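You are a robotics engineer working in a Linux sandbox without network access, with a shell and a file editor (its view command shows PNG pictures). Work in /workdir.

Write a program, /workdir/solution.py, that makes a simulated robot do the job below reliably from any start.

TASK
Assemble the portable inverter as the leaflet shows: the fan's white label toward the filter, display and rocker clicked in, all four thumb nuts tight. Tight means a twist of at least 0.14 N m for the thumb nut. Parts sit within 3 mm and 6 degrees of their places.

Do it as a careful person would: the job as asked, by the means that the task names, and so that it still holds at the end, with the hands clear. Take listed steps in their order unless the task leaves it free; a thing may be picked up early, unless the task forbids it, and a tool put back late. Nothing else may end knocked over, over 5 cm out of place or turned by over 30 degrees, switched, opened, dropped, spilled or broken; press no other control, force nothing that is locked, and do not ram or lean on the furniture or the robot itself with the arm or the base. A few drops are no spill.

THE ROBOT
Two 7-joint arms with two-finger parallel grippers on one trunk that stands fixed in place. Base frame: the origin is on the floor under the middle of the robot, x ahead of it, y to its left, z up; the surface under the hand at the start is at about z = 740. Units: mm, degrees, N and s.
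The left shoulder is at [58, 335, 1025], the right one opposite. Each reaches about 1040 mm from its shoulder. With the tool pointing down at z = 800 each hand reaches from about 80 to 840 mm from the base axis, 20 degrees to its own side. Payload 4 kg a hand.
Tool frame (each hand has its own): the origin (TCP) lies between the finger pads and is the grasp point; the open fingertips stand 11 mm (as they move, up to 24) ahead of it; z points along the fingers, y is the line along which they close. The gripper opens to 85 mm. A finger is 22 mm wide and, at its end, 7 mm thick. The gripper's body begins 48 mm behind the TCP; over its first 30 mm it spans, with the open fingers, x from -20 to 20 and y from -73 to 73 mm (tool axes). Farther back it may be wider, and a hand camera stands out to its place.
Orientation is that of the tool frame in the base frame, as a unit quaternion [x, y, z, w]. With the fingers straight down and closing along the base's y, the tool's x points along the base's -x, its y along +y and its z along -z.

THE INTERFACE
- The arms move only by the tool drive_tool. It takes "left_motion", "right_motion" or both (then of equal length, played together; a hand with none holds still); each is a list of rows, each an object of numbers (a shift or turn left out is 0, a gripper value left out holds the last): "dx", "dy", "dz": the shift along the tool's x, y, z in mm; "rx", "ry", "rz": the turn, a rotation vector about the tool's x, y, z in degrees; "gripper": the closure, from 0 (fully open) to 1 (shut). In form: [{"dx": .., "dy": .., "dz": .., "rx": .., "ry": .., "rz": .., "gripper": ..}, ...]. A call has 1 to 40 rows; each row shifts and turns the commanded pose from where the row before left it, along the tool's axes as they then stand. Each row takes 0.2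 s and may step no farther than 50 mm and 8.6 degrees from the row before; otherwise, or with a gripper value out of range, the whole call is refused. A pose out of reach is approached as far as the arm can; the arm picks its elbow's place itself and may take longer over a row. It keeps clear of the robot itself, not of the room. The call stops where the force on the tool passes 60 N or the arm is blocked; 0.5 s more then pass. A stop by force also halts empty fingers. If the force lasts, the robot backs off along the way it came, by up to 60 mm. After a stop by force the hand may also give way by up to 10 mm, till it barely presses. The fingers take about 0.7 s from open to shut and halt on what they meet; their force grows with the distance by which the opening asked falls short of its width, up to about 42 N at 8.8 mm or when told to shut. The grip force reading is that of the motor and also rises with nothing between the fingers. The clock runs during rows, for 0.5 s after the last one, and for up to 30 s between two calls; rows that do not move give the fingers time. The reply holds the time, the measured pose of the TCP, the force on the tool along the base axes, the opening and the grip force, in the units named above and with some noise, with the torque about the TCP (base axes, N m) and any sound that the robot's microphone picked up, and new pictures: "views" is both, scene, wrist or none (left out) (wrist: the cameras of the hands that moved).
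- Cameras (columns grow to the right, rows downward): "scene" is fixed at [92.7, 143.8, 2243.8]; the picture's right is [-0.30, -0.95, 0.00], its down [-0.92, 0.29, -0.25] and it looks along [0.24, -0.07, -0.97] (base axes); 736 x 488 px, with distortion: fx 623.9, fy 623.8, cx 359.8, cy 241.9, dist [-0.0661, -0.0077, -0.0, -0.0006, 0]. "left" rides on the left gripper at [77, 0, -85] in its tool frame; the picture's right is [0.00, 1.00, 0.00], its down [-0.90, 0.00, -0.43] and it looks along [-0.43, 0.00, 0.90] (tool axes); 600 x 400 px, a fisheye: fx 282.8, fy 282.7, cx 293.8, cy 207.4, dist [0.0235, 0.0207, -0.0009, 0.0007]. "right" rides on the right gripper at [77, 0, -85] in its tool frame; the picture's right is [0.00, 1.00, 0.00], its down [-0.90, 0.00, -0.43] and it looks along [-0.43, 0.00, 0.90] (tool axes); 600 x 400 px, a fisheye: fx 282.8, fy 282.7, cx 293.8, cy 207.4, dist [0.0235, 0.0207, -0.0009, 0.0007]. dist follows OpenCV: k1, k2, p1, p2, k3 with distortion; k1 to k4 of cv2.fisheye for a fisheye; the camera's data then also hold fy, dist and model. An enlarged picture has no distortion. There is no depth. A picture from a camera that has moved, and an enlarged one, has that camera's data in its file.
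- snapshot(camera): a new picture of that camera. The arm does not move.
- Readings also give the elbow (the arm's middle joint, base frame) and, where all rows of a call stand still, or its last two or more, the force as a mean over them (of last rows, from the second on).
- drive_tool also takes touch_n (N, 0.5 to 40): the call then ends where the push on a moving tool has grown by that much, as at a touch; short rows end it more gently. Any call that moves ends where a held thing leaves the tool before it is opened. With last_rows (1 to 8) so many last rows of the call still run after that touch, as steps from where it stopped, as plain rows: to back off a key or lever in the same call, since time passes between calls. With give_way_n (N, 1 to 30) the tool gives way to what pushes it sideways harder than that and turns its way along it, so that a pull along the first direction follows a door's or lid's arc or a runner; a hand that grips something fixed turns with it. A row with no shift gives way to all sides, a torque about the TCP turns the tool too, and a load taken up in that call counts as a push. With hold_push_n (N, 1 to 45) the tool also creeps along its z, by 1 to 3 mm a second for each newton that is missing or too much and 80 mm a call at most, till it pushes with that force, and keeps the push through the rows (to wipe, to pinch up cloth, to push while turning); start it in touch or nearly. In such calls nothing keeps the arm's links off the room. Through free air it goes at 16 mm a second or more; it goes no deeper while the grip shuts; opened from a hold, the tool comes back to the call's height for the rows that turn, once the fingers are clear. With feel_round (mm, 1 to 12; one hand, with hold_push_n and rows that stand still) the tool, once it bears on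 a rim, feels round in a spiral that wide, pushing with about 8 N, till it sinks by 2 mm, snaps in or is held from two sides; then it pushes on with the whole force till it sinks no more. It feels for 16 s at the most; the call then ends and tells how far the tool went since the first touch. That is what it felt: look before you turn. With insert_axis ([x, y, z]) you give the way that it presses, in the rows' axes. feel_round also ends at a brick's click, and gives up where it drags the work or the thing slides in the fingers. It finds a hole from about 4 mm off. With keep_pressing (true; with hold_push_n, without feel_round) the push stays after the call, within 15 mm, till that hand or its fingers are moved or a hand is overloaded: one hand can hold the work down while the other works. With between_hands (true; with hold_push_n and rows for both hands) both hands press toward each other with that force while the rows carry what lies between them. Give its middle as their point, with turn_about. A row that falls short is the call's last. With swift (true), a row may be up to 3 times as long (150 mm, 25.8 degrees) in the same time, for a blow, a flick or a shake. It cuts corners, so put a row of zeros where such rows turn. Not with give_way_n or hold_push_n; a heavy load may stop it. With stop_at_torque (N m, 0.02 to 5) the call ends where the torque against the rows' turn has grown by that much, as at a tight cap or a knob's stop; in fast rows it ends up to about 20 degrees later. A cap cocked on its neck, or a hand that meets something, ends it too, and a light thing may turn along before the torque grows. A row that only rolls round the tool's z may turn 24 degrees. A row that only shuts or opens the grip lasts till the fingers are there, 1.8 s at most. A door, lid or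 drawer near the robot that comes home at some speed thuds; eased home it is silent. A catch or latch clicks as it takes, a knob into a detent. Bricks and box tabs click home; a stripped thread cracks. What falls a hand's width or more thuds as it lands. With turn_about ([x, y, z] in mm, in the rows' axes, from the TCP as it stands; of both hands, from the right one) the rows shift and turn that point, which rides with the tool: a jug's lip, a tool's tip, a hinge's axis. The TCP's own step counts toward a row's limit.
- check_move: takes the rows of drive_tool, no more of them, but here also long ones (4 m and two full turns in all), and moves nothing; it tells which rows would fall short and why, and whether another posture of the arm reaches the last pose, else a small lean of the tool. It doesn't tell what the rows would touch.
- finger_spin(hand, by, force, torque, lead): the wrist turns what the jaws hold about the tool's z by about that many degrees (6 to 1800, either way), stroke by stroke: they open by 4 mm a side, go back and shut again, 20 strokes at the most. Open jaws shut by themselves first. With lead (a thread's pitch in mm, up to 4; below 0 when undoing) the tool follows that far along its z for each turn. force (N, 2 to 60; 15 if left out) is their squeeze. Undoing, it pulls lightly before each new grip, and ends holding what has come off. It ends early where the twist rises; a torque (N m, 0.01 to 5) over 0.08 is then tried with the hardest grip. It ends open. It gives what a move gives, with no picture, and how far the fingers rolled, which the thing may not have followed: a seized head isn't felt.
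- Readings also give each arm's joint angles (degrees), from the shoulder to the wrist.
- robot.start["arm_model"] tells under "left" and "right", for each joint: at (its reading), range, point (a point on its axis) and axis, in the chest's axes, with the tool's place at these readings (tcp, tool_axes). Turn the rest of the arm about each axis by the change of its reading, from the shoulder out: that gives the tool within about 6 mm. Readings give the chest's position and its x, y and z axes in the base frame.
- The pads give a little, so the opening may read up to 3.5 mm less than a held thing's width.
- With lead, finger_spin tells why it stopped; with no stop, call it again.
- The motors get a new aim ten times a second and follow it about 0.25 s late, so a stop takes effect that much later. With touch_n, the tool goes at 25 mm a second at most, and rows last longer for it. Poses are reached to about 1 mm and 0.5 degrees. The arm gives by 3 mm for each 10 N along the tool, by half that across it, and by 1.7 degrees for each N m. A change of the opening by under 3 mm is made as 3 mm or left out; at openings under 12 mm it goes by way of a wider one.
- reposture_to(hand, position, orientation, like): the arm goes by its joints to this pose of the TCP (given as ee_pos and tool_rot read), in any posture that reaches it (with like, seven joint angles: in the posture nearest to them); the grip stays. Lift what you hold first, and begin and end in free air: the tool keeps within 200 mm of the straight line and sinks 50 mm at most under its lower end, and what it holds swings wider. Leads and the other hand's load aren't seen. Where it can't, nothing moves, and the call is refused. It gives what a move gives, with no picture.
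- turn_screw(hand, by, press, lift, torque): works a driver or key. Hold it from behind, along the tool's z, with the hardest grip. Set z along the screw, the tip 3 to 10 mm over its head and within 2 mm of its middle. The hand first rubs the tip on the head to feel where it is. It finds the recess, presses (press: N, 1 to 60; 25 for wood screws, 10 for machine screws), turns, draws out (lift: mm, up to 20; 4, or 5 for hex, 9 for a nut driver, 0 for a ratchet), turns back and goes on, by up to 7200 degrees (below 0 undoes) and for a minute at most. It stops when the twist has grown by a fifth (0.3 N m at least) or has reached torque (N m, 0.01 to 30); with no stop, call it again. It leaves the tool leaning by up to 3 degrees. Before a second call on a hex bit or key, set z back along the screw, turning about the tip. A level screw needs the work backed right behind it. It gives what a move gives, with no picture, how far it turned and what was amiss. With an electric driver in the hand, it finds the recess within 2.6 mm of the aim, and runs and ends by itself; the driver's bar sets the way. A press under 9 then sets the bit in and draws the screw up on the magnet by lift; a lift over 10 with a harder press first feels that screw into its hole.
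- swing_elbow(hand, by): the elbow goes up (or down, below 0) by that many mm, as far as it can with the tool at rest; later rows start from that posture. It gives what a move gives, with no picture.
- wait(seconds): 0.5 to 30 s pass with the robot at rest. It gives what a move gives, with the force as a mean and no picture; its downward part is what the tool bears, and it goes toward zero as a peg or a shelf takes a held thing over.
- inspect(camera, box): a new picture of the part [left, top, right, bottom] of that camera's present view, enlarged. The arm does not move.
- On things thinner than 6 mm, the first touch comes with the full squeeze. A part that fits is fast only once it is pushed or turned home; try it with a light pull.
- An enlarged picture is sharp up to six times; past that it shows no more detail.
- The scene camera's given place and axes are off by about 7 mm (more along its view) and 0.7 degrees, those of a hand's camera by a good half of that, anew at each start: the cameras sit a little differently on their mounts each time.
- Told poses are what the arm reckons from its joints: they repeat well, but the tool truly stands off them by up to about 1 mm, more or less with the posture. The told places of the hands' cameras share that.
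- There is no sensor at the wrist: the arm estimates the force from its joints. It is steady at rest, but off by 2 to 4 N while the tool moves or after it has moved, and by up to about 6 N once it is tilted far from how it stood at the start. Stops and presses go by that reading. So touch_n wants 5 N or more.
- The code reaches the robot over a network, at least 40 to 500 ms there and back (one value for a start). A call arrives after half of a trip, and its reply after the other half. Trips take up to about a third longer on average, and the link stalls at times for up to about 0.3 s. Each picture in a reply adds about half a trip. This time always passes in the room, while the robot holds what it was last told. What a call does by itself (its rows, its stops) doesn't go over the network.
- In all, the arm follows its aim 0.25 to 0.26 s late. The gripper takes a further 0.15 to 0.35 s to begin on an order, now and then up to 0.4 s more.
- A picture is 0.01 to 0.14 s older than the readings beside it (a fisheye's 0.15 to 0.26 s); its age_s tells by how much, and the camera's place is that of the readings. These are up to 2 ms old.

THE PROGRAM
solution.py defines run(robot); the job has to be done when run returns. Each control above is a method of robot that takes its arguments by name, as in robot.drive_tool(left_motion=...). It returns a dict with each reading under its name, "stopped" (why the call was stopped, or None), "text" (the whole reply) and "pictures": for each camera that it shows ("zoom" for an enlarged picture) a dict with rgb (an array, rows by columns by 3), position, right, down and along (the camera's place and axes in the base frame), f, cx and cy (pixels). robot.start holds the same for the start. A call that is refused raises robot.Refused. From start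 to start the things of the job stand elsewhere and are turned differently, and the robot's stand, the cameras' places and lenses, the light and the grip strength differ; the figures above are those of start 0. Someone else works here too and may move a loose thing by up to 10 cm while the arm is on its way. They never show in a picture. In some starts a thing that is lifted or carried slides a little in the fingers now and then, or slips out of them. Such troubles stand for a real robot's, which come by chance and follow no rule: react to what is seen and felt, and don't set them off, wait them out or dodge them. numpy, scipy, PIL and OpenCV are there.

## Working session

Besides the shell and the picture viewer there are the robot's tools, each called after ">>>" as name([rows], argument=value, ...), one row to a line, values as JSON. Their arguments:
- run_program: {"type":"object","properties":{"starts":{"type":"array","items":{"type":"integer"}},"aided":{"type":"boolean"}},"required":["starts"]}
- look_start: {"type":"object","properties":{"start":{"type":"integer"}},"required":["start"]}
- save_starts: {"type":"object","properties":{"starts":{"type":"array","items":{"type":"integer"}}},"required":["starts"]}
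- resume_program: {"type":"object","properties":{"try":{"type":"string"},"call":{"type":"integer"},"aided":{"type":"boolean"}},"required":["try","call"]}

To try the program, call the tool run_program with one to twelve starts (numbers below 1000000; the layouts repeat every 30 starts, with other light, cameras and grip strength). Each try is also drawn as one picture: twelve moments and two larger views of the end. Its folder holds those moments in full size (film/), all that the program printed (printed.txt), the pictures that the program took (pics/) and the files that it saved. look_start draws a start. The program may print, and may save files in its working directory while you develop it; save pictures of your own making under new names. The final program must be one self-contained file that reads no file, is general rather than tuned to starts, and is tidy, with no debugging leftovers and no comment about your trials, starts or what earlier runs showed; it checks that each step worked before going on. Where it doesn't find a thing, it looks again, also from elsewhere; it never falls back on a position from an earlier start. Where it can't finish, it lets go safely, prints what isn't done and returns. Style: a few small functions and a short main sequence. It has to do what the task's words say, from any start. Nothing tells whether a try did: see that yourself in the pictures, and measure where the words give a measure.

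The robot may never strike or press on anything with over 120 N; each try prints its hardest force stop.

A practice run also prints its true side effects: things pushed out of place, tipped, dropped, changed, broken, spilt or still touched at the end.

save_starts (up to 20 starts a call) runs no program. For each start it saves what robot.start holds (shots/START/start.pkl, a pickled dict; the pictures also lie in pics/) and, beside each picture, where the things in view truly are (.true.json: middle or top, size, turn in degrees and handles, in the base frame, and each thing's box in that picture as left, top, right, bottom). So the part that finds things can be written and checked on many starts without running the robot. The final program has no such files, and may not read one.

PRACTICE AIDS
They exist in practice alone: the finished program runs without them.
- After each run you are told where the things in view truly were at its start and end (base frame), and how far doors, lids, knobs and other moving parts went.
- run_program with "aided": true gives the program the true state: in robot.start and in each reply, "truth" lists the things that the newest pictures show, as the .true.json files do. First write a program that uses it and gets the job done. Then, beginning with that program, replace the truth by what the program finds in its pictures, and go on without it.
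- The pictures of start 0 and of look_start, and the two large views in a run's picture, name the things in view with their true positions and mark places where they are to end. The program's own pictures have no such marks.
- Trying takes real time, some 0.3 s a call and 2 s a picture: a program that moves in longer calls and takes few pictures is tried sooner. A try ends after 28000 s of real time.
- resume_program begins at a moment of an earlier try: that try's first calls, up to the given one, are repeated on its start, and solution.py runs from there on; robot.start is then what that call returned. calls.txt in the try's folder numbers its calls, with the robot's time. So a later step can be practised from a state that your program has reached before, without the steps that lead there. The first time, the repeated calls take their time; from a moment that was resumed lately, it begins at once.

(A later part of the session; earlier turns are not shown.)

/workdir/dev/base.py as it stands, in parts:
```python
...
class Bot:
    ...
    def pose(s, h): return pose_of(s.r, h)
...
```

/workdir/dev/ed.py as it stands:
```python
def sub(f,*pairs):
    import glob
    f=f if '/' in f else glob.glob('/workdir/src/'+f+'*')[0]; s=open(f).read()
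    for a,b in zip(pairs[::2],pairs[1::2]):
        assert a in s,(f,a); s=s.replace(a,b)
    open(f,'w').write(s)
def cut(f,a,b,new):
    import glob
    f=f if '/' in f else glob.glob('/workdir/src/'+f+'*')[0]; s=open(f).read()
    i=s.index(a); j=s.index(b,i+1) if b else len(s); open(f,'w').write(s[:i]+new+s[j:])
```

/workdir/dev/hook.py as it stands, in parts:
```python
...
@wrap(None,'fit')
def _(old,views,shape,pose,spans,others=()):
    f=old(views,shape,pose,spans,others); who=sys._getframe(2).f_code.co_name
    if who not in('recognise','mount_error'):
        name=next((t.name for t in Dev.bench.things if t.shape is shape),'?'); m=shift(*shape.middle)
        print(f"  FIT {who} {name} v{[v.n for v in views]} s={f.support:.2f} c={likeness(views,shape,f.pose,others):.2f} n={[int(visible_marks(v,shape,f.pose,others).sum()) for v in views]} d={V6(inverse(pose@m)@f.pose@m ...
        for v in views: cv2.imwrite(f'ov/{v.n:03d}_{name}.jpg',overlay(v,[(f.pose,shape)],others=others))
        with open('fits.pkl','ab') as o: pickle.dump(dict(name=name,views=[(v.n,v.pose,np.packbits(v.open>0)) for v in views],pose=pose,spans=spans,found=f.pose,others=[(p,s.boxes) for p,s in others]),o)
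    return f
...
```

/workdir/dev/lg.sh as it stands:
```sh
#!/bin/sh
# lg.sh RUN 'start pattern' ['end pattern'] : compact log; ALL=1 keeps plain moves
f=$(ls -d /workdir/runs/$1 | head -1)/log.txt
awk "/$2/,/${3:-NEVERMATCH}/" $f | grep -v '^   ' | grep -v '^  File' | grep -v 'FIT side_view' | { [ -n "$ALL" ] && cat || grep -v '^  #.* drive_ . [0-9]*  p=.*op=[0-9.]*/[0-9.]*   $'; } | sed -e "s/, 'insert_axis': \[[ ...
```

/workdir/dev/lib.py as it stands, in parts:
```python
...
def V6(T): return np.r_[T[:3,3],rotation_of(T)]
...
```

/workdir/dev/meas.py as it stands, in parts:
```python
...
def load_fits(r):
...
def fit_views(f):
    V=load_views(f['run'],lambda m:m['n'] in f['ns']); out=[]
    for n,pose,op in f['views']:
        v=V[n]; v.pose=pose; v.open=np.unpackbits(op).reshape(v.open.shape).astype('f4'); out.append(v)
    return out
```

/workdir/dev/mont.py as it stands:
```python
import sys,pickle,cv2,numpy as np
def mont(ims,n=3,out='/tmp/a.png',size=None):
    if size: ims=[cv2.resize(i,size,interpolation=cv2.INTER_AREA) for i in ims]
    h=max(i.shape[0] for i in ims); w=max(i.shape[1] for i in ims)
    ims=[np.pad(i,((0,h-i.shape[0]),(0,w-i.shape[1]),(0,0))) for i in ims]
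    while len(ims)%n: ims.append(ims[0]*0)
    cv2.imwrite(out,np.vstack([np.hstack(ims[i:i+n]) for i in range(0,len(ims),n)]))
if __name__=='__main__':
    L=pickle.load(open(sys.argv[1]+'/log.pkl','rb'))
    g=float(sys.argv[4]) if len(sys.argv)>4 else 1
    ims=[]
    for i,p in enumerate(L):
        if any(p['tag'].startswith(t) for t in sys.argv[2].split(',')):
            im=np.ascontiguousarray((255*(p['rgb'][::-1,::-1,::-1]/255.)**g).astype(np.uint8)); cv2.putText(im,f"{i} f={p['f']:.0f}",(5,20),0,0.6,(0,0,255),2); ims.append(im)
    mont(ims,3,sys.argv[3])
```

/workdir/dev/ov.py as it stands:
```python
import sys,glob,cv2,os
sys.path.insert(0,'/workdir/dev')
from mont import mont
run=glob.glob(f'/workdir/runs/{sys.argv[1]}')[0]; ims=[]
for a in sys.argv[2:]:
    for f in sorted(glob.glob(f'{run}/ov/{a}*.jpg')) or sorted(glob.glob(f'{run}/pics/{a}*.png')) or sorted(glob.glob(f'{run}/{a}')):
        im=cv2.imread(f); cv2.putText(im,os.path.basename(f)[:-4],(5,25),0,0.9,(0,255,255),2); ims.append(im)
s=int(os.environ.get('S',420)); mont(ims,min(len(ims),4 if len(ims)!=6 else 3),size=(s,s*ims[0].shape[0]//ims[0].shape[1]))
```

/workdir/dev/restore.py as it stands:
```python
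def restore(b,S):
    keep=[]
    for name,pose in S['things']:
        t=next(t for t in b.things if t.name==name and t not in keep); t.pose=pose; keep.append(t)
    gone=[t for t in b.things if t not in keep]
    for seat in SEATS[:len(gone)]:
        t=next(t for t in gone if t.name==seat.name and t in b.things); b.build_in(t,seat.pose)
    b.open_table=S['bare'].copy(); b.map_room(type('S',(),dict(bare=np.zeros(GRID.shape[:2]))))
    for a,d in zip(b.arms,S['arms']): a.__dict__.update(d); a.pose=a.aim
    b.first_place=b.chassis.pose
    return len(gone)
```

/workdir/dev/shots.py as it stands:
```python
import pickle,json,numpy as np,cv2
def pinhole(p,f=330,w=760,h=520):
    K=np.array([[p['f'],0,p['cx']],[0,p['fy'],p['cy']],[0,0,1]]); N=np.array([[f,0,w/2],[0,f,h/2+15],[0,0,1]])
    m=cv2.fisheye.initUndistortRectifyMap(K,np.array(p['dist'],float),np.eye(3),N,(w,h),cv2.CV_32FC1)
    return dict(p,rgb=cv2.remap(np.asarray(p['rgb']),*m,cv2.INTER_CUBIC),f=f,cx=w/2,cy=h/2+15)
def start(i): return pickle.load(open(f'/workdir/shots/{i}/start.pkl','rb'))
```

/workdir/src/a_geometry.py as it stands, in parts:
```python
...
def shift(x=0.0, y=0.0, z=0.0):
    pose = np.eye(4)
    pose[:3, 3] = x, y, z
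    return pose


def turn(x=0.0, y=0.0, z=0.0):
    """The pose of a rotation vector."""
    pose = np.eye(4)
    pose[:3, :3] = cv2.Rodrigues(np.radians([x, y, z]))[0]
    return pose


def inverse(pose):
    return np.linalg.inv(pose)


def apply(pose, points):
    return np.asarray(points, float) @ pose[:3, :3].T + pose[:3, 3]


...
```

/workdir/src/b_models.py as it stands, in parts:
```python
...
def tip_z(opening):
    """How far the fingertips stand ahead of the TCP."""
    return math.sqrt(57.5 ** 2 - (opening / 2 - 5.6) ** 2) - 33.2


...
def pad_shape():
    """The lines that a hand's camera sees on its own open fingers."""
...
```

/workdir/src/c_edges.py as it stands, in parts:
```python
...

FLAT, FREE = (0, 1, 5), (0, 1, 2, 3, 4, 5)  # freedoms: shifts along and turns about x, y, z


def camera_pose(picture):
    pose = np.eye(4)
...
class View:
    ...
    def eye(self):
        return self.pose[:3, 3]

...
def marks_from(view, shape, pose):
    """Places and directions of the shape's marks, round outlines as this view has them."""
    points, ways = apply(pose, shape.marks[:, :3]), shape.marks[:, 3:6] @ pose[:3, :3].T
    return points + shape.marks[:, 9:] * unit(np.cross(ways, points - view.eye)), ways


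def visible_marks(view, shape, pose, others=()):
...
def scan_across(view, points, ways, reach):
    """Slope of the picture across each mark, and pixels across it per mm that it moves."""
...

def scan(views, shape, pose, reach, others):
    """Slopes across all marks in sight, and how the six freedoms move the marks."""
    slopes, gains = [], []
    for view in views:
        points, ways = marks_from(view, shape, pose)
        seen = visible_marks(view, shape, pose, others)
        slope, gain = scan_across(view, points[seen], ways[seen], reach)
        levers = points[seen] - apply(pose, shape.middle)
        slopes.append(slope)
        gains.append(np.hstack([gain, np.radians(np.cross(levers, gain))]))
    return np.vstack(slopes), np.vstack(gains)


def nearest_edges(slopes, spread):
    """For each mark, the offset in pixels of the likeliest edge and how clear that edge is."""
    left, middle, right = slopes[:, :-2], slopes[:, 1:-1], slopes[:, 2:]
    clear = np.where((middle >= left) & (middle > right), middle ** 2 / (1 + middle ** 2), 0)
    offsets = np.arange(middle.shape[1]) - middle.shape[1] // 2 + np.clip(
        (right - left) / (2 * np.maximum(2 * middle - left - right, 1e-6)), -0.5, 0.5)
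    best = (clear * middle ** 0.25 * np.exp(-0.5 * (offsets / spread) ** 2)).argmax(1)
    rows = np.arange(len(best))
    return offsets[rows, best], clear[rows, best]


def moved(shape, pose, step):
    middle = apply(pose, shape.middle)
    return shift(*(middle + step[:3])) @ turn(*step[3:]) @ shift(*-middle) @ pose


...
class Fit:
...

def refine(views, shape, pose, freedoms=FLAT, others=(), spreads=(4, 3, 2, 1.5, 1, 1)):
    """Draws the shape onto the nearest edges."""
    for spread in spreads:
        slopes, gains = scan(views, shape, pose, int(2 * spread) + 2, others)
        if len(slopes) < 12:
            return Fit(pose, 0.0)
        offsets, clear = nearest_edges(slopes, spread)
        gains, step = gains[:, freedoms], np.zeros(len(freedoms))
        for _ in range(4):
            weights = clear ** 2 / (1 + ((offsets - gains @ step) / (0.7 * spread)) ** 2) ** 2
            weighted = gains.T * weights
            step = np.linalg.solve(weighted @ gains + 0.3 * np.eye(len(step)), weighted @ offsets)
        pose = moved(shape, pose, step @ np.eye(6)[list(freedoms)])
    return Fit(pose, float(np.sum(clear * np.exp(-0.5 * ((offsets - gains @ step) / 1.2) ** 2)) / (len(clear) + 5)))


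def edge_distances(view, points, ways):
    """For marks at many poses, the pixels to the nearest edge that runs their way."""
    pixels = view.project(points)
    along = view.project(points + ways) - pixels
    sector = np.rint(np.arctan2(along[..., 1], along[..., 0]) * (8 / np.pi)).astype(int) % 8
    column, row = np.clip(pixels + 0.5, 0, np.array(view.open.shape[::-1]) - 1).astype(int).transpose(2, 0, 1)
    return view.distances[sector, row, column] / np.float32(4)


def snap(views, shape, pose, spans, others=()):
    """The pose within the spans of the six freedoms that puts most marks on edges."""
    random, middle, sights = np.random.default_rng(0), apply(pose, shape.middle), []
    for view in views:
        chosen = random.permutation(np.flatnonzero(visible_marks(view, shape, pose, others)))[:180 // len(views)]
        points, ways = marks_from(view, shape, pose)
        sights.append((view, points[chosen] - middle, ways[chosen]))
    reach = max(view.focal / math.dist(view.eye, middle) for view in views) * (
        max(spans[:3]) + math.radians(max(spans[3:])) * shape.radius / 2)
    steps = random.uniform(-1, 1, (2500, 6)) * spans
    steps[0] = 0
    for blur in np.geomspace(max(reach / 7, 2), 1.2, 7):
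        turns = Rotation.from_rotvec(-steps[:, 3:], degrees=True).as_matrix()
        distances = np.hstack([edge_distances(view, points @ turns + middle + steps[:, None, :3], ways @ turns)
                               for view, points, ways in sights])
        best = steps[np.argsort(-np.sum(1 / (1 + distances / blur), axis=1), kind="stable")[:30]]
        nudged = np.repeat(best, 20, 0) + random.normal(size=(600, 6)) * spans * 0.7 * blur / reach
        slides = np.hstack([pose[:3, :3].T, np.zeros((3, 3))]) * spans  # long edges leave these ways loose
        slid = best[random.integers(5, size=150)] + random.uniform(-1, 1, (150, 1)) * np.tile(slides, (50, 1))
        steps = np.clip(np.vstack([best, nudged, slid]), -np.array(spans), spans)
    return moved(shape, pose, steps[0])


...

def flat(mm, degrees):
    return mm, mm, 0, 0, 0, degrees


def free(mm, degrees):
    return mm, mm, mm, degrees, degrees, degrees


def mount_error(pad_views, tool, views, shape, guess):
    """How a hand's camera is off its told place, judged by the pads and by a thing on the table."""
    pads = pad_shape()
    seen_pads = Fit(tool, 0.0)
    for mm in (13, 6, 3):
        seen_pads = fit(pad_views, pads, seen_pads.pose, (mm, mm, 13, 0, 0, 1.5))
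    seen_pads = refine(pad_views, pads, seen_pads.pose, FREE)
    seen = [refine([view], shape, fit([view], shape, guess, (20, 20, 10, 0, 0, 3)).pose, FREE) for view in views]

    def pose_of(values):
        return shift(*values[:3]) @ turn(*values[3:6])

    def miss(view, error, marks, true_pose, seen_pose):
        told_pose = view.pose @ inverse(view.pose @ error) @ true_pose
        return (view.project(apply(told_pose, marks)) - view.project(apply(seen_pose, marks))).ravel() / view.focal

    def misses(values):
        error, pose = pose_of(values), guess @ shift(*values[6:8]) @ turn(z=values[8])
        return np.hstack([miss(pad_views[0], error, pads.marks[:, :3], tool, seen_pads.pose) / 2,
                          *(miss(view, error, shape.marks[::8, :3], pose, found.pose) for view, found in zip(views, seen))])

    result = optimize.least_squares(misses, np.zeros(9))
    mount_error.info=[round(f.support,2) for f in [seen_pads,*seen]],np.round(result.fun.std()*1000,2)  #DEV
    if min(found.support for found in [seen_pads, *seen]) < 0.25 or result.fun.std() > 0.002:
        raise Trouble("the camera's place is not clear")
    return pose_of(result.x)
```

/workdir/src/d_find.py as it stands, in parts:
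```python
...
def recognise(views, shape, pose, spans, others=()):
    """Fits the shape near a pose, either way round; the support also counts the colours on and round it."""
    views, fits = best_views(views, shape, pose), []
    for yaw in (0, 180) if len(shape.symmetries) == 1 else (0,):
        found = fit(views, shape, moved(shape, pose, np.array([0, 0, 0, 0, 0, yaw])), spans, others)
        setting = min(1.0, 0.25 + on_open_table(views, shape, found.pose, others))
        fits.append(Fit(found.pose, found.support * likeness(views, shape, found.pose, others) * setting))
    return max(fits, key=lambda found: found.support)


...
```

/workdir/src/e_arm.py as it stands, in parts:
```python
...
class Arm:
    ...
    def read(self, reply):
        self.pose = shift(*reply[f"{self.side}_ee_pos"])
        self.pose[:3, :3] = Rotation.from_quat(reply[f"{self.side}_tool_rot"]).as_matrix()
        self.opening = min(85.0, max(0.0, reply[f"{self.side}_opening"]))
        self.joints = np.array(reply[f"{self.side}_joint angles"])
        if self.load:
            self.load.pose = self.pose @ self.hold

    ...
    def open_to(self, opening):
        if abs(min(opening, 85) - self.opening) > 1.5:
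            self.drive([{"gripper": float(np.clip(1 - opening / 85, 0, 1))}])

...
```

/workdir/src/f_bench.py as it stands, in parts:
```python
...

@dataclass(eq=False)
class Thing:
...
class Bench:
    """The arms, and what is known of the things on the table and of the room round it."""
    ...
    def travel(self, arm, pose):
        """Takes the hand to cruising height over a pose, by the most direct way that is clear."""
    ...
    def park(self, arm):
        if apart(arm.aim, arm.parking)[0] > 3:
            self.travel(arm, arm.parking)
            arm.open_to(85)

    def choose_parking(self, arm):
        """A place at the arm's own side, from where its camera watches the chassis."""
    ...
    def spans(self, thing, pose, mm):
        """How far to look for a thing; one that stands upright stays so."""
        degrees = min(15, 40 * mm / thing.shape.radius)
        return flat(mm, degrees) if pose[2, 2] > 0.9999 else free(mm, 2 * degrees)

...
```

View /tmp/a.png

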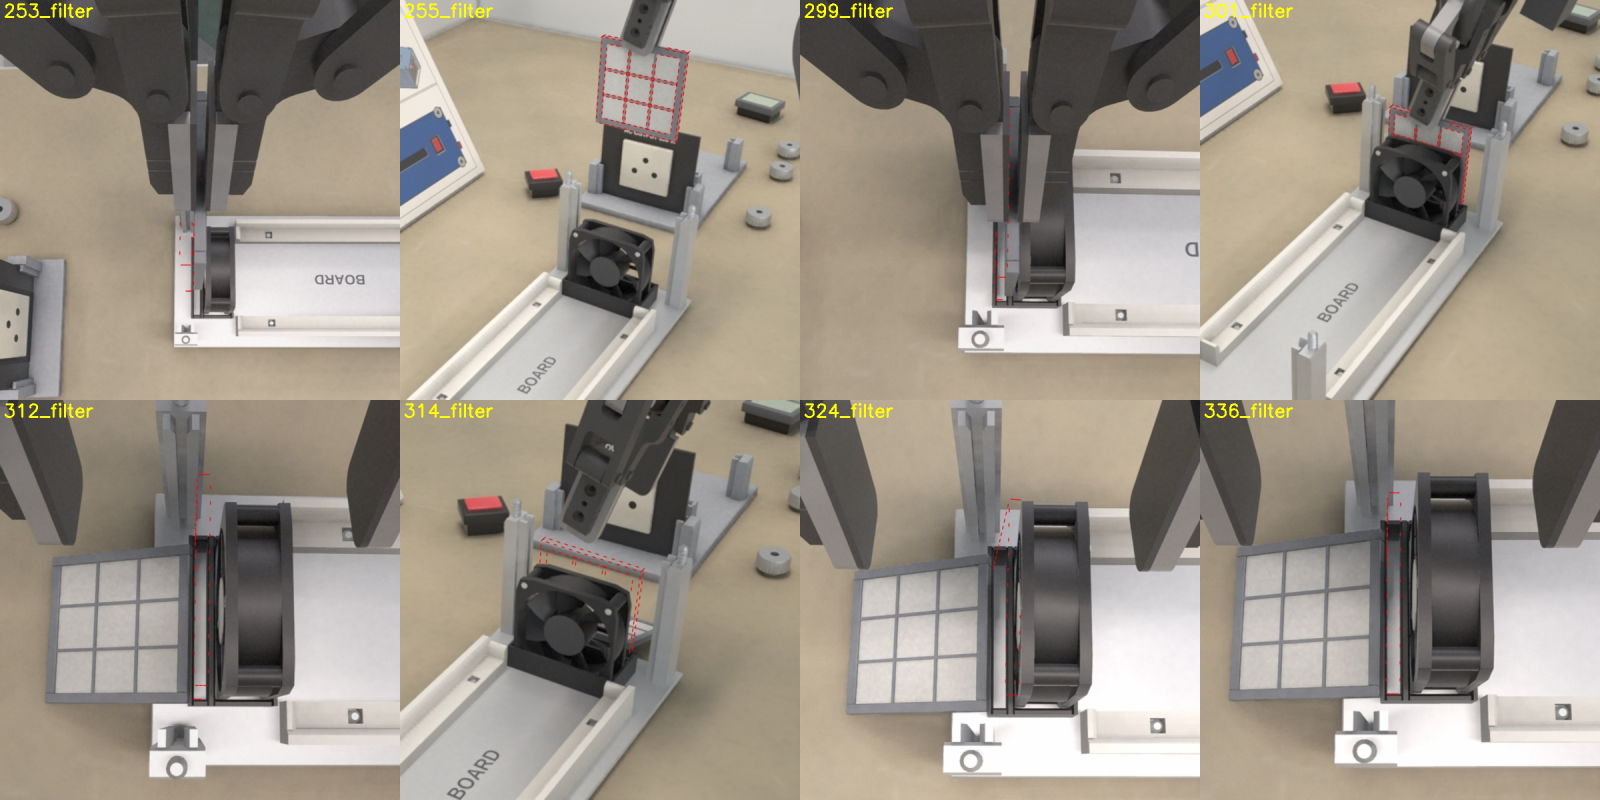

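```bash
cd /workdir && ALL=1 W=190 dev/lg.sh '017*153' 'STEP 9' 'NEVER' | grep -v repost | tail -n +10 | head -36; echo; ALL=1 W=190 dev/lg.sh '017*154' 'STEP 9' 'STEP 10' | tail -n 14
```

```text
 #450 t=795.0 drive_ r 1 p=[353.3, -518.9, 776.5] F=[-2.0, -0.8, 2.9] op=31.9/39.7 
 #451 t=796.9 drive_ r 5 p=[353.9, -519.5, 811.2] F=[-0.6, 0.8, 1.2] op=31.9/40.1 
 #452 t=798.9 drive_ r 5 p=[353.6, -518.9, 916.8] F=[0.1, -0.5, -0.5] op=31.9/39.4 
 FIT refit chassis v[455] s=0.75 c=0.90 n=[243] d=[-0.61 -0.52 0. 0. 0. -0.01]
 FIT refit rocker v[457, 459] s=0.75 c=0.98 n=[143, 173] d=[-0.72 -0.06 -0.58 0.38 0.2 0.42]
 FIT refit rocker v[457, 459] s=0.74 c=0.97 n=[142, 173] d=[-0.68 -0.13 -0.62 -0. -0. -0. ]
 #460 t=811.0 drive_ r 3 p=[557.6, -133.4, 883.5] F=[-0.3, 0.6, 0.6] op=31.9/39.4 
 #461 t=812.6 drive_ r 4 T8.0 p=[558.0, -132.9, 865.9] F=[0.5, 0.3, 0.3] op=31.9/39.9 
 FIT refit chassis v[463] s=0.69 c=1.00 n=[71] d=[ 0.07 -0.21 0. 0. 0. -0. ]
 FIT refit rocker v[463, 465] s=0.77 c=0.98 n=[146, 140] d=[ 0.01 -0.5 0.21 0.47 0.53 0.38]
 FIT refit rocker v[463, 465] s=0.76 c=0.98 n=[144, 142] d=[ 0.17 -0.53 0.11 -0. -0. -0. ]
 #466 t=818.9 drive_ r 1 T8.0 p=[558.0, -132.9, 865.8] F=[0.3, 0.3, 0.4] op=31.9/39.3 
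 #467 t=821.4 drive_ r 7 T10 p=[558.7, -132.9, 858.4] F=[-0.8, -0.7, 4.2] op=31.9/39.3 
 #468 t=822.5 drive_ r 1 T10 p=[558.7, -132.9, 858.4] F=[-0.7, -0.7, 4.1] op=31.9/39.8 
 #469 t=824.7 drive_ r 5 T10 p=[558.0, -132.9, 857.0] F=[-0.4, -0.3, -1.5] op=31.9/39.6 STOP stopped in row 5 (right hand): the force on the tool changed by as much as was asked
 #470 t=841.9 drive_ r 8 {'hold_push_n': 20, 'feel_round': 3} p=[556.8, -136.0, 854.2] F=[-1.8, -0.6, -0.3] op=31.9/39.8 STOP stopped in row 8 (right hand): it sank and bears again, or is he
HEIGHT rocker False [ 1.39 -1.47 4.73 1.41 1.39 -0.45] hold [-0.5 -0.66 -0.52 -0. 0. -0. ]
 #471 t=843.4 drive_ r 3 p=[556.5, -136.0, 916.2] F=[-0.3, -1.1, -0.8] op=31.9/39.3 
 FIT refit chassis v[474] s=0.74 c=0.87 n=[237] d=[ 4.07 -1.46 0. 0. 0. 0.06]
 FIT refit rocker v[476, 478] s=0.71 c=0.98 n=[143, 166] d=[-0.05 0.09 -0.21 0.39 1.95 0.54]
 FIT refit rocker v[476, 478] s=0.71 c=0.98 n=[143, 167] d=[-0.02 0.02 -0.31 -0. -0. -0. ]
 #479 t=853.1 drive_ r 3 p=[558.0, -138.2, 883.2] F=[1.0, 0.6, 1.6] op=31.9/39.7 
 #480 t=854.8 drive_ r 4 T8.0 p=[558.4, -137.7, 866.1] F=[0.0, -1.6, 0.9] op=31.9/39.4 
 FIT refit chassis v[482] s=0.72 c=1.00 n=[75] d=[0.19 0.03 0. 0. 0. 0. ]
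 FIT refit rocker v[482, 484] s=0.77 c=0.98 n=[142, 144] d=[-0.16 0.4 0.38 0.6 1.06 0.38]
 FIT refit rocker v[482, 484] s=0.75 c=0.98 n=[143, 145] d=[-0.06 0.33 0.3 -0. -0. 0. ]
 #485 t=860.9 drive_ r 1 T8.0 p=[558.2, -137.6, 865.9] F=[-0.1, -1.6, 0.9] op=31.9/39.4 
 #486 t=863.1 drive_ r 7 T10 p=[558.4, -137.5, 858.4] F=[-1.1, -2.0, 5.5] op=31.9/39.3 
 #487 t=864.2 drive_ r 1 T10 p=[558.4, -137.5, 858.4] F=[-1.1, -2.1, 5.5] op=31.9/39.7 
 #488 t=866.0 drive_ r 5 T10 p=[558.5, -137.3, 855.5] F=[-3.8, -2.1, 13.4] op=31.9/39.5 
 #489 t=883.2 drive_ r 8 {'hold_push_n': 20, 'feel_round': 3} p=[558.1, -137.9, 854.2] F=[-3.8, 0.1, 11.6] op=31.9/39.3 the right tool went since the first touch: [-0.2, -0.6, -1.2]
HEIGHT rocker False [ 0.06 0.04 4.71 0.28 0.19 -0.02] hold [-0.59 -0.31 -0.53 -0. 0. -0. ]
 #490 t=884.7 drive_ r 3 p=[555.9, -136.5, 913.6] F=[-2.7, 3.2, -4.2] op=31.9/39.3 
 #491 t=885.8 drive_ r 1 p=[555.9, -136.2, 915.3] F=[-5.7, 4.1, -5.0] op=31.9/39.2 
 #492 t=886.9 drive_ r 1 p=[562.6, -143.9, 921.3] F=[-2.0, -1.8, -0.9] op=31.9/39.7 
Trouble: the right arm falls short

 #468 t=756.9 drive_ l 7 T10 p=[610.3, 13.1, 857.1] F=[0.0, -0.3, 3.5] op=31.9/38.4 
 #469 t=757.8 drive_ l 1 T10 p=[610.3, 13.1, 857.1] F=[0.0, -0.3, 3.5] op=31.9/38.3 
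 #470 t=759.6 drive_ l 5 T10 p=[610.5, 13.3, 854.1] F=[-1.5, 2.1, 9.6] op=31.9/37.6 
HEARD 'snap' ['stopped', 'text', 'time_s', 'the left tool went since the first touch', 'chest position', 'chest axes', 'heard', 'stopped in row 8 (left hand)', 'pictures']
 #471 t=768.8 drive_ l 8 {'hold_push_n': 20, 'feel_round': 3} p=[608.0, 14.1, 849.7] F=[1.9, -1.1, 1.1] op=31.9/38.5 STOP stopped in row 8 (left hand): it sank and bears again, or is held fr
 #472 t=771.1 drive_ l 8 {'hold_push_n': 45} p=[608.7, 13.6, 848.2] F=[-11.5, 7.4, 45.0] op=31.9/38.8 
HEIGHT rocker True [-1.13 0.12 -0.32 -1.86 2.89 0.06] hold [ 0.17 -0.39 0.38 -0. 0. -0. ]
 #473 t=773.3 drive_ l 1 p=[609.1, 13.7, 847.9] F=[0.1, 1.0, 0.7] op=40.9/0.1 
 #474 t=775.5 drive_ l 5 p=[606.9, 15.2, 857.2] F=[1.2, 1.0, -1.3] op=40.9/0.1 
 #475 t=776.8 drive_ l 2 p=[608.6, 13.5, 876.6] F=[0.3, 0.3, -1.9] op=40.9/0.0 
 #476 t=778.1 drive_ l 1 p=[608.5, 13.6, 876.3] F=[0.3, 0.3, -1.9] op=60.0/0.1 
 FIT refit rocker v[478, 480] s=0.78 c=1.00 n=[154, 157] d=[ 0.37 0.16 0.6 1.67 -1.81 0.07]
ERROR rocker 0.68 0.38
== STEP 10 nut call=480 t=781.0 real=838 cpu=55
```

```bash
cd /workdir && ls runs/017_start153/ov | grep -E '^5.*rocker' | tr '\n' ' '; W=150 dev/lg.sh '017*153' '#492 ' 'NEVER' | grep -v repost | grep -v SURVEY | head -24; S=400 python dev/ov.py '017*153' '482_r' $(ls runs/017_start153/ov | grep -E '^5.*rocker' | head -3 | cut -c1-5)
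```

```text
522_rocker.jpg 524_rocker.jpg 551_rocker.jpg 553_rocker.jpg 582_rocker.jpg 584_rocker.jpg 589_rocker.jpg Trouble: the right arm falls short
WHERE persist > mount > find_place > travel > rise > move_to
HEARD 'thud' ['stopped', 'text', 'time_s', 'chest position', 'chest axes', 'heard', 'pictures']
 #495 t=899.7 drive_ r 1 p=[378.6, -351.9, 1076.0] F=[-0.4, 0.3, -0.5] op=84.8/0.1 heard: thud
== STEP 9 rocker call=517 t=940.1 real=1038 cpu=66
 FIT refit chassis v[520] s=0.74 c=0.90 n=[255] d=[-0.15 -0.06 0. 0. 0. -0.08]
 FIT refit rocker v[522, 524] s=0.17 c=0.13 n=[174, 212] d=[ 1.66 -0. -1.78 1.01 3.38 0.74]
Trouble: the rocker is not where it should be
WHERE persist > mount > line_up > measure_load > refit
== STEP 9 rocker call=546 t=1013.3 real=1090 cpu=70
 FIT refit chassis v[549] s=0.74 c=0.95 n=[255] d=[-0.12 -0.09 0. 0. 0. 0.01]
 FIT refit rocker v[551, 553] s=0.16 c=0.13 n=[174, 212] d=[ 0.67 -0.25 -0.46 -1.25 2.19 -0.66]
Trouble: the rocker is not where it should be
WHERE persist > mount > line_up > measure_load > refit
== STEP 9 rocker call=577 t=1091.5 real=1146 cpu=75
 FIT refit chassis v[580] s=0.77 c=0.95 n=[254] d=[-0.55 0.21 0. 0. 0. -0.04]
 FIT refit rocker v[582, 584] s=0.17 c=0.13 n=[174, 212] d=[ 0.07 0.05 -0.04 -0.65 2.99 -0.33]
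Trouble: the rocker is not where it should be
WHERE persist > mount > line_up > measure_load > refit
 FIT refit rocker v[589] s=0.36 c=0.24 n=[189] d=[ -5.37 -0.52 4.38 -12.76 -1.45 10.8 ]
Trouble: the rocker is not where it should be
WHERE persist > set_aside > put_down > measure_load > refit
 FIT refit rocker v[615] s=0.32 c=0.23 n=[201] d=[ 1.18 -5.01 -2.77 12.41 -10.88 2.19]
Trouble: the rocker is not where it should be
```

View /tmp/a.png

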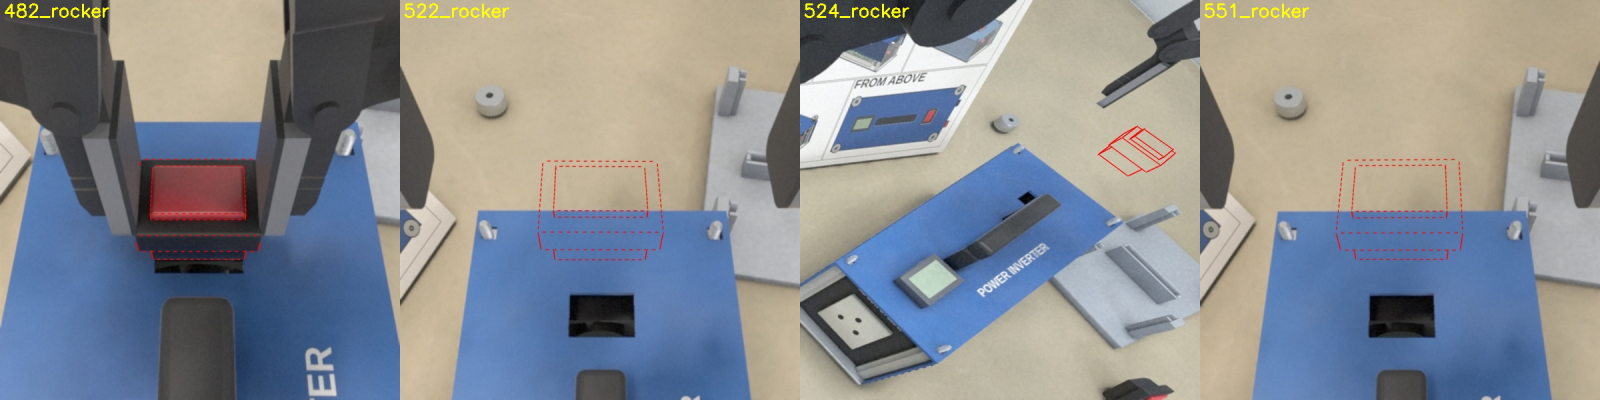

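```bash
cd /workdir && cp -r src /tmp/src_017 && cat > /tmp/e.py <<'EOF'
exec(open('/workdir/dev/ed.py').read())
cut('c','def scan(views','def nearest_edges','''def scan(views, shape, pose, pivot, reach, others):
    """Slopes across all marks in sight, and how the six freedoms of the pivot move the marks."""
    slopes, gains = [], []
    for view in views:
        points, ways = marks_from(view, shape, pose)
        seen = visible_marks(view, shape, pose, others)
        slope, gain = scan_across(view, points[seen], ways[seen], reach)
        gain, levers = gain @ pivot[:3, :3], apply(inverse(pivot), points[seen])
        slopes.append(slope)
        gains.append(np.hstack([gain, np.radians(np.cross(levers, gain))]))
    return np.vstack(slopes), np.vstack(gains)


''')
cut('c','def moved(','@dataclass','''def moved(pose, pivot, step):
    return pivot @ shift(*step[:3]) @ turn(*step[3:]) @ inverse(pivot) @ pose


def middle_of(shape, pose):
    return shift(*apply(pose, shape.middle))


''')
cut('c','def refine(','def edge_distances','''def refine(views, shape, pose, spans, others, pivot, step):
    """Draws the shape from that step onto the nearest edges, and weakly back to the pose."""
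    loose = np.flatnonzero(spans)
    pull = np.diag((3 / np.take(spans, loose)) ** 2)
    for spread in (4, 3, 2, 1.5, 1, 1):
        slopes, gains = scan(views, shape, moved(pose, pivot, step), pivot @ shift(*step[:3]), int(2 * spread) + 2, others)
        if len(slopes) < 12:
            return Fit(pose, 0.0)
        offsets, clear = nearest_edges(slopes, spread)
        gains, change = gains[:, loose], np.zeros(len(loose))
        for _ in range(4):
            weighted = gains.T * clear ** 2 / (1 + ((offsets - gains @ change) / (0.7 * spread)) ** 2) ** 2
            change = np.linalg.solve(weighted @ gains + pull + 0.3 * np.eye(len(loose)), weighted @ offsets - pull @ step[loose])
        step = step + change @ np.eye(6)[loose]
    hits = clear * np.exp(-0.5 * ((offsets - gains @ change) / 1.2) ** 2)
    return Fit(moved(pose, pivot, step), float(hits.sum() / (len(hits) + 5)))


''')
cut('c','def snap(','def flat(','''def snap(views, shape, pose, spans, others, pivot):
    """The step within the spans that puts most marks on edges."""
    random, sights = np.random.default_rng(0), []
    for view in views:
        chosen = random.permutation(np.flatnonzero(visible_marks(view, shape, pose, others)))[:180 // len(views)]
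        points, ways = marks_from(view, shape, pose)
        sights.append((view, apply(inverse(pivot), points[chosen]), ways[chosen] @ pivot[:3, :3]))
    reach = max(view.focal / math.dist(view.eye, pivot[:3, 3]) for view in views) * (
        max(spans[:3]) + math.radians(max(spans[3:])) * shape.radius / 2)
    slides = np.hstack([pose[:3, :3].T @ pivot[:3, :3], np.zeros((3, 3))]) * spans  # long edges leave these ways loose
    steps = random.uniform(-1, 1, (2500, 6)) * spans
    steps[0] = 0
    for blur in np.geomspace(max(reach / 7, 2), 1.2, 7):
        turns = Rotation.from_rotvec(-steps[:, 3:], degrees=True).as_matrix() @ pivot[:3, :3].T
        distances = np.hstack([edge_distances(view, points @ turns + apply(pivot, steps[:, None, :3]), ways @ turns)
                               for view, points, ways in sights])
        best = steps[np.argsort(-np.sum(1 / (1 + distances / blur), axis=1), kind="stable")[:30]]
        nudged = np.repeat(best, 20, 0) + random.normal(size=(600, 6)) * spans * 0.7 * blur / reach
        slid = best[random.integers(5, size=150)] + random.uniform(-1, 1, (150, 1)) * np.tile(slides, (50, 1))
        steps = np.clip(np.vstack([best, nudged, slid]), -np.array(spans), spans)
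    return steps[0]


def fit(views, shape, pose, spans, others=(), pivot=None):
    """Finds the shape within spans of shifts along and turns about a pivot's axes, or its middle's."""
    task = views, shape, pose, spans, others, middle_of(shape, pose) if pivot is None else pivot
    near, far = refine(*task, np.zeros(6)), refine(*task, snap(*task))
    return far if far.support > near.support + 0.015 else near


''')
sub('c','FLAT, FREE = (0, 1, 5), (0, 1, 2, 3, 4, 5)  # freedoms: shifts along and turns about x, y, z\n\n\n','',
'''    pads = pad_shape()
    seen_pads = Fit(tool, 0.0)
    for mm in (13, 6, 3):
        seen_pads = fit(pad_views, pads, seen_pads.pose, (mm, mm, 13, 0, 0, 1.5))
    seen_pads = refine(pad_views, pads, seen_pads.pose, FREE)
    seen = [refine([view], shape, fit([view], shape, guess, (20, 20, 10, 0, 0, 3)).pose, FREE) for view in views]

    def pose_of(values):
''','''    def freed(some_views, some_shape, pose):
        return refine(some_views, some_shape, pose, free(99, 99), (), middle_of(some_shape, pose), np.zeros(6))

    def pose_of(values):
''','''    result = optimize''','''    pads, pads_pose = pad_shape(), tool
    for mm in (13, 6, 3):
        pads_pose = fit(pad_views, pads, pads_pose, (mm, mm, 13, 0, 0, 1.5)).pose
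    seen_pads = freed(pad_views, pads, pads_pose)
    seen = [freed([view], shape, fit([view], shape, guess, (20, 20, 10, 0, 0, 3)).pose) for view in views]
    result = optimize''')
sub('d','moved(shape, pose, np.array([0, 0, 0, 0, 0, yaw]))','moved(pose, middle_of(shape, pose), (0, 0, 0, 0, 0, yaw))')
sub('f','''            self.travel(arm, arm.parking)
            arm.open_to(85)
''','''            self.travel(arm, arm.parking)
        if not arm.load:
            arm.open_to(85)
''')
sub('/workdir/dev/hook.py','def _(old,views,shape,pose,spans,others=()):\n    f=old(views,shape,pose,spans,others)','def _(old,views,shape,pose,spans,others=(),pivot=None):\n    f=old(views,shape,pose,spans,others,pivot)',
 'pose=pose,spans=spans,found','pose=pose,spans=spans,who=who,pivot=pivot,found')
EOF
python /tmp/e.py; cat dev/meas.py | head -40; grep -n "refine(\|moved(\|snap(" dev/t_*.py dev/meas.py
```

```text
# generic re-measuring: make(params)->shape; groups=[(views,pose,freedoms,others)]
def measure(make,p0,groups,spreads=(5,3,2,2,1.5,1.5),prior=0.3):
    p=np.array(p0,float); poses=[g[1] for g in groups]
    for sp in spreads:
        sh=make(*p); A=[];b=[];W=[]; n=len(p)+sum(len(g[2]) for g in groups); o=len(p)
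        ds=[make(*(p+0.01*e)) for e in np.eye(len(p))]
        for (views,_,fr,oth),pose in zip(groups,poses):
            for v in views:
                P,Wy=marks_from(v,sh,pose); s=visible_marks(v,sh,pose,oth)
                sl,g=scan_across(v,P[s],Wy[s],int(2*sp)+2); off,cl=nearest_edges(sl,sp)
                J=np.zeros((s.sum(),n))
                for i,d in enumerate(ds):
                    if len(d.marks)==len(sh.marks): J[:,i]=((marks_from(v,d,pose)[0][s]-P[s])*g).sum(1)/0.01
                J[:,o:o+len(fr)]=np.hstack([g,np.radians(np.cross(P[s]-apply(pose,sh.middle),g))])[:,fr]
                A.append(J);b.append(off);W.append(cl)
            o+=len(fr)
        A=np.vstack(A);b=np.hstack(b);W=np.hstack(W);x=np.zeros(n)
        for _ in range(5):
            w=W**2/(1+((b-A@x)/(0.7*sp))**2)**2; H=(A.T*w)@A+prior*np.eye(n); x=np.linalg.solve(H,(A.T*w)@b)
        p+=x[:len(p)]; o=len(p)
        for k,g in enumerate(groups): poses[k]=moved(sh,poses[k],x[o:o+len(g[2])]@np.eye(6)[list(g[2])]); o+=len(g[2])
    print('p',p,'\nsd',np.sqrt(np.diag(np.linalg.inv(H)))[:len(p)],'rms',np.sqrt(np.average((b-A@x)**2,weights=w)))
    return p,poses
def load_fits(r):
    F=unpickle(rundir(r)+'/fits.pkl')
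    for f in F:
        oth=[]
        for p,bx in f['others']:
            s=Shape()
            for b in bx: s.solid(*b.T)
            oth.append((p,s))
        f['others']=oth; f['ns']=[v[0] for v in f['views']]; f['run']=r
    return F
def fit_views(f):
    V=load_views(f['run'],lambda m:m['n'] in f['ns']); out=[]
    for n,pose,op in f['views']:
        v=V[n]; v.pose=pose; v.open=np.unpackbits(op).reshape(v.open.shape).astype('f4'); out.append(v)
    return out
dev/t_parts.py:19:    print(r[-3:],name,f'{f.support:.2f} s={refine(W,t.shape,f.pose,others=o).support:.2f} t={on_open_table(W,t.shape,f.pose,o):.2f}',by_colour(W,t.shape,f.pose,o))
dev/meas.py:21:        for k,g in enumerate(groups): poses[k]=moved(sh,poses[k],x[o:o+len(g[2])]@np.eye(6)[list(g[2])]); o+=len(g[2])
```

```bash
cd /workdir && sed -i 's/poses\[k\]=moved(sh,poses\[k\],/poses[k]=moved(poses[k],middle_of(sh,poses[k]),/' dev/meas.py && cat > /tmp/t.py <<'EOF'
exec(open('/workdir/dev/lib.py').read())
SH={t.name:t.shape for t in Bench(FakeRobot).things}
for r in ['017*153','017*154','017*156','017*172']:
    last=None
    for f in load_fits(r):
        if tuple(f['spans'])!=(5,5,5,12.5,12.5,12.5): continue
        if last and last[0]==f['name'] and f['ns'][0]-last[1]<12: last=(f['name'],f['ns'][0]); continue
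        last=(f['name'],f['ns'][0])
        V=fit_views(f); m=V[0].m
        if m['opening']>80: continue
        pv=m['tool']@shift(z=tip_z(m['opening'])-5); sh=SH[f['name']]
        D=lambda p:V6(inverse(pv)@p@inverse(f['pose'])@pv).round(1)
        a=fit(V,sh,f['pose'],(5,0.7,5,2,12,2),f['others'],pv); b=fit(V,sh,f['pose'],(15,1,15,15,35,15),f['others'],pv)
        print(r[-3:],f['name'][:6].ljust(6),f['ns'],'old',D(f['found']),'N',D(a.pose),'%.2f'%a.support,'W',D(b.pose),'%.2f'%b.support)
EOF
export OMP_NUM_THREADS=1 OPENBLAS_NUM_THREADS=1; python /tmp/t.py | sed 's/  */ /g'
```

```text
153 rail [58, 60] old [ 0.3 -0.3 0.3 -0.2 -0.3 -0.3] N [ 0.3 -0.2 0.3 -0.2 -0.3 -0.3] 0.72 W [ 0.3 -0.2 0.3 -0.3 -0.3 -0.3] 0.72
153 rail [130, 132] old [-0.8 0.1 -0.3 -0.1 0.1 -0.3] N [-0.8 0.1 -0.3 -0. 0.1 -0.3] 0.74 W [-0.8 0.1 -0.3 -0.1 0.1 -0.3] 0.74
153 fan [167, 169] old [-0.8 -0.2 -0.1 -0.4 -0. -0.2] N [-0.8 -0.2 -0.1 -0.4 -0. -0.2] 0.81 W [-0.8 -0.2 -0.1 -0.4 -0. -0.2] 0.81
153 filter [204, 206] old [-0.3 -0.4 -0.3 -0.9 -0.1 -0.3] N [-0.3 -0.2 -0.2 -0.6 -0.1 -0.5] 0.89 W [-0.3 -0.2 -0.2 -0.9 -0.1 -0.7] 0.89
153 board [255, 257] old [ 0.1 -0.4 -0.2 0.3 -0. -0.3] N [ 0.1 -0.4 -0.2 0.3 -0. -0.3] 0.74 W [ 0.1 -0.4 -0.2 0.3 -0. -0.3] 0.74
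153 outlet [293, 295] old [-0. 0. -0.5 -0.1 0. -0.6] N [-0. -0. -0.6 -0.1 0. -0.5] 0.78 W [-0. 0. -0.5 -0.2 0. -0.6] 0.79
153 louvre [330, 332] old [ 0.8 -0.1 -0.5 0. -0.4 0.1] N [ 0.7 -0.1 -0.5 0.1 -0.3 0.1] 0.76 W [ 0.7 -0.1 -0.5 0.1 -0.4 0.1] 0.76
153 cover [369, 371] old [ 0.3 0.3 0. 0. -0. -0.3] N [ 0.3 0.2 0. 0. -0. -0.3] 0.63 W [ 0.3 0.3 0. 0. -0. -0.3] 0.62
153 displa [418, 420] old [ 0.7 -0.3 0. -0. -0.2 -0. ] N [ 0.7 -0.3 0. -0. -0.2 -0. ] 0.83 W [ 0.7 -0.3 0. -0. -0.2 -0. ] 0.83
153 rocker [457, 459] old [ 0.7 -0.1 0.6 -0.4 0.2 -0.4] N [ 0.7 -0.1 0.6 -0.2 0.2 -0.3] 0.75 W [ 0.7 -0.1 0.6 -0.4 0.2 -0.4] 0.75
153 rocker [476, 478] old [-0.2 0. 0.2 -0.4 2. -0.5] N [-0.2 0. 0.2 -0.2 2. -0.3] 0.71 W [-0.2 0. 0.2 -0.4 2. -0.5] 0.71
154 rail [60, 62] old [-0.2 -0.3 -0.4 -0.3 0.2 -0.1] N [-0.2 -0.2 -0.4 -0.2 0.1 -0.2] 0.75 W [-0.2 -0.2 -0.4 -0.4 0.1 -0.1] 0.75
154 rail [97, 99] old [ 0.2 -0.7 0.2 0.5 -0.1 -0.1] N [ 0.2 -0.6 0.3 0.1 -0.1 -0.1] 0.67 W [ 0.2 -0.7 0.2 0.3 -0.1 -0.1] 0.67
154 fan [136, 138] old [ 0.7 -0.1 0.3 0.3 0.2 0. ] N [ 0.7 -0.1 0.3 0.3 0.2 0. ] 0.81 W [ 0.7 -0.1 0.3 0.3 0.2 0. ] 0.81
154 filter [183, 185] old [ 1. -0.1 -0.5 0.1 0. 0. ] N [ 1. -0. -0.5 0.1 0.1 0. ] 0.86 W [ 1. -0.1 -0.5 0.1 0. 0. ] 0.85
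154 board [234, 236] old [-0.5 -0. -0.3 0.2 0. -0.1] N [-0.5 -0. -0.3 0.2 0. -0.1] 0.73 W [-0.5 -0. -0.3 0.2 0. -0.1] 0.73
154 outlet [275, 277] old [-0.3 -0.2 -0.9 0.1 0.8 -0.2] N [-0.3 -0.2 -0.9 0.1 0.8 -0.2] 0.71 W [-0.3 -0.2 -0.9 0.1 0.8 -0.2] 0.71
154 louvre [312] old [ 0.1 -0.1 0.7 0. -0.3 -0.1] N [ 0.1 -0.1 0.7 0.1 -0.2 -0.1] 0.75 W [ 0.1 -0.1 0.7 0.1 -0.3 -0.1] 0.75
154 louvre [333, 335] old [ 0.4 0.1 0.1 0.3 -0.1 -0. ] N [ 0.4 0.1 0.1 0.3 -0.1 -0.1] 0.80 W [ 0.4 0.1 0.1 0.3 -0.1 -0.1] 0.80
154 cover [372, 374] old [-1.6 -1.2 0.1 -0.1 0.2 0.5] N [-1.5 -0.9 -0.2 -0.2 0.1 0.4] 0.63 W [-1.6 -0.6 -0.2 -0.1 -0.2 -0.1] 0.59
154 displa [419, 421] old [ 0.7 0.1 -0.2 0. 0.1 -0.4] N [ 0.7 0.1 -0.2 0. 0.1 -0.3] 0.78 W [ 0.7 0.1 -0.2 0. 0.1 -0.4] 0.78
154 rocker [458, 460] old [-0.4 0.1 0.2 -0.3 0.6 -0.1] N [-0.4 0.1 0.2 -0.1 0.6 0. ] 0.77 W [-0.4 0.1 0.2 -0.2 0.6 -0.1] 0.77
154 nut [502, 504] old [ 0.2 0.1 -0.3 0.3 0.1 -0. ] N [ 0.1 0.1 -0.3 0.2 0. -0. ] 0.89 W [ 0.2 0.1 -0.3 0.4 0.1 -0. ] 0.90
154 nut [549, 551] old [-0.6 -0.1 -0.3 -0.8 -0.1 -0. ] N [-0.6 -0.1 -0.3 -0.5 -0.1 -0. ] 0.86 W [-0.6 -0.1 -0.3 -0.7 -0.1 -0. ] 0.86
154 nut [594, 596] old [-0.5 -0.1 -0.3 0.6 -0.5 -0. ] N [-0.5 -0.1 -0.3 0.2 -0.4 0. ] 0.90 W [-0.5 -0.1 -0.3 0.5 -0.5 -0. ] 0.90
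154 nut [633] old [ 0.9 0.1 -0.2 -0.1 0.2 -2.1] N [ 0.8 0.1 -0.1 -0.1 0.2 0. ] 0.82 W [ 0.8 0.1 -0.2 -0.2 0.2 0. ] 0.83
154 nut [659, 661] old [ 0.3 -0.1 -0.9 0.5 0.5 0. ] N [ 0.3 -0.1 -0.8 0.3 0.5 -0. ] 0.88 W [ 0.3 -0.1 -0.9 0.5 0.5 0. ] 0.88
156 rail [101, 103] old [ 0.8 -0.1 -0.5 -0. -0.5 0. ] N [ 0.8 -0.1 -0.5 -0.1 -0.5 -0. ] 0.74 W [ 0.8 -0.1 -0.5 -0. -0.5 0. ] 0.74
156 rail [138, 140] old [-0.2 -0.4 0.2 0.2 -0.1 -0. ] N [-0.2 -0.4 0.3 -0. -0.1 -0.1] 0.72 W [-0.2 -0.4 0.3 0.1 -0.1 -0.1] 0.72
156 fan [177, 179] old [-0.4 0.1 0.4 -0.3 -0.1 -0.2] N [-0.4 0.1 0.4 -0.3 -0.1 -0.2] 0.79 W [-0.4 0.1 0.4 -0.3 -0.1 -0.2] 0.79
156 filter [219, 221] old [ 0.9 -0.8 -0.3 0.3 -0. 0.3] N [ 1. -0.4 -0.1 0.4 -0. -0.3] 0.79 W [ 0.9 -0.6 -0.2 0.4 -0.1 0.1] 0.81
156 board [276, 278] old [-0.9 -0.5 6.8 -0.6 6.2 0.1] N [-0.8 -0.4 6.8 -0.6 6.1 0.1] 0.77 W [-0.9 -0.4 6.8 -0.6 6.2 0.1] 0.77
156 outlet [324, 326] old [-0.1 -0.5 -0.9 -0. 0.2 0.2] N [ 0. -0.4 -0.8 0. 0.1 0.1] 0.73 W [-0. -0.5 -0.8 -0. 0.2 0.1] 0.73
172 rail [118, 120] old [-0. 0.6 -1.9 -1. 0.9 -0.3] N [-0.1 0.4 -2.1 -0. 0.9 -0.3] 0.73 W [-0. 0.6 -2. -0.8 0.9 -0.3] 0.74
172 rail [167, 169] old [-0.1 0.4 -0.8 0.8 0.7 0. ] N [-0.1 0.4 -0.8 0.6 0.5 0. ] 0.72 W [-0.1 0.4 -0.8 0.8 0.7 0. ] 0.71
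172 fan [216, 218] old [-2.2 0.4 -0.5 -0.7 0. -0.2] N [-2.2 0.4 -0.5 -0.6 -0. -0.1] 0.82 W [-2.2 0.4 -0.5 -0.7 0. -0.2] 0.82
172 filter [253, 255] old [-3.7 4.5 0.6 0.5 0.1 0.2] N [-4.8 0.2 -1.3 -1. 0.3 0.1] 0.84 W [-5.1 -0.4 -1.8 -0.4 0.1 0.9] 0.83
172 filter [283, 285] old [-1.1 -0.1 -3.1 0.3 -1.1 -0.5] N [-1. -0. -3. 0.2 -1.1 -0.4] 0.85 W [-1.1 -0.1 -3.1 0.3 -1.1 -0.4] 0.85
```

```bash
cd /workdir && grep -h -B1 '^ERROR' runs/017*/log.txt runs/009*/log.txt | grep FIT | sed -e 's/ d=.*//' -e 's/v\[[^]]*\]//' -e 's/  FIT refit //' | sort | awk '{k=$1; $1=""; a[k]=a[k] " |" $0} END{for(k in a) print k a[k]}' | sed 's/ s=//g; s/ c=/\//g; s/ n=//g; s/, /,/g'; grep -h '== STEP\|== END' runs/017_start154/log.txt | cut -c9- | tr '\n' ';'
```

```text
louvre |0.67/0.97[181,32] |0.75/0.94[130,159] |0.80/0.97[175,35]
display |0.80/0.80[136,116] |0.87/0.82[136,143]
rocker |0.78/1.00[154,157]
fan |0.73/0.98[126,130] |0.77/0.99[124,113] |0.79/0.99[126,121] |0.80/0.96[128,149] |0.80/0.97[125,121] |0.81/0.96[122,145] |0.81/0.98[126,123] |0.85/0.99[99,137]
nut |0.84/0.81[96,96] |0.85/0.79[96,96] |0.86/0.88[96,96] |0.87/0.89[87,96]
board |0.74/0.76[278,268] |0.75/0.77[261,261] |0.80/0.81[262,240] |0.81/0.80[293,243] |0.82/0.73[301,220]
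rail |0.73/1.00[144,175] |0.75/0.99[145,151] |0.75/0.99[173,127] |0.76/0.99[144,167] |0.76/1.00[119,151] |0.76/1.00[144,207] |0.77/0.99[150,181] |0.78/1.00[149,160] |0.79/0.98[142,139] |0.80/1.00[121,142] |0.82/0.82[149,119] |0.82/0.97[151,98] |0.82/1.00[144,144] |0.82/1.00[149,112] |0.83/0.98[151,150] |0.86/0.85[145,131] |0.88/1.00[145,138]
outlet |0.66/0.89[134,135] |0.67/1.00[100,104] |0.74/0.92[98,134] |0.78/0.93[101,132] |0.79/0.93[145,126]
filter |0.47/0.80[34,20] |0.49/0.62[48,78] |0.64/0.97[203,90] |0.68/0.83[40,6] |0.75/0.99[64,72] |0.77/0.99[50,39] |0.77/1.00[58,64] |0.78/0.99[48,43] |0.79/0.99[194,74] |0.81/0.99[56,51] |0.82/1.00[47,65]
cover |0.65/0.90[294,395] |0.71/0.89[310,418] |0.71/0.92[239,503]
0 rail call=42 t=67.0 real=72 cpu=15;1 rail call=79 t=145.6 real=140 cpu=19;2 fan call=116 t=205.5 real=196 cpu=22;3 filter call=165 t=275.4 real=266 cpu=27;4 board call=214 t=341.6 real=347 cpu=30;5 outlet call=257 t=408.1 real=418 cpu=34;6 louvre call=294 t=463.9 real=481 cpu=38;7 cover call=352 t=571.9 real=580 cpu=43;8 display call=401 t=652.6 real=664 cpu=47;9 rocker call=440 t=711.4 real=733 cpu=51;10 nut call=480 t=781.0 real=838 cpu=55;11 nut call=525 t=1039.0 real=1213 cpu=58;12 nut call=572 t=1298.6 real=1612 cpu=62;13 nut call=617 t=1549.4 real=2011 cpu=66;all=685 t=1850.0 real=2517 cpu=71;
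```

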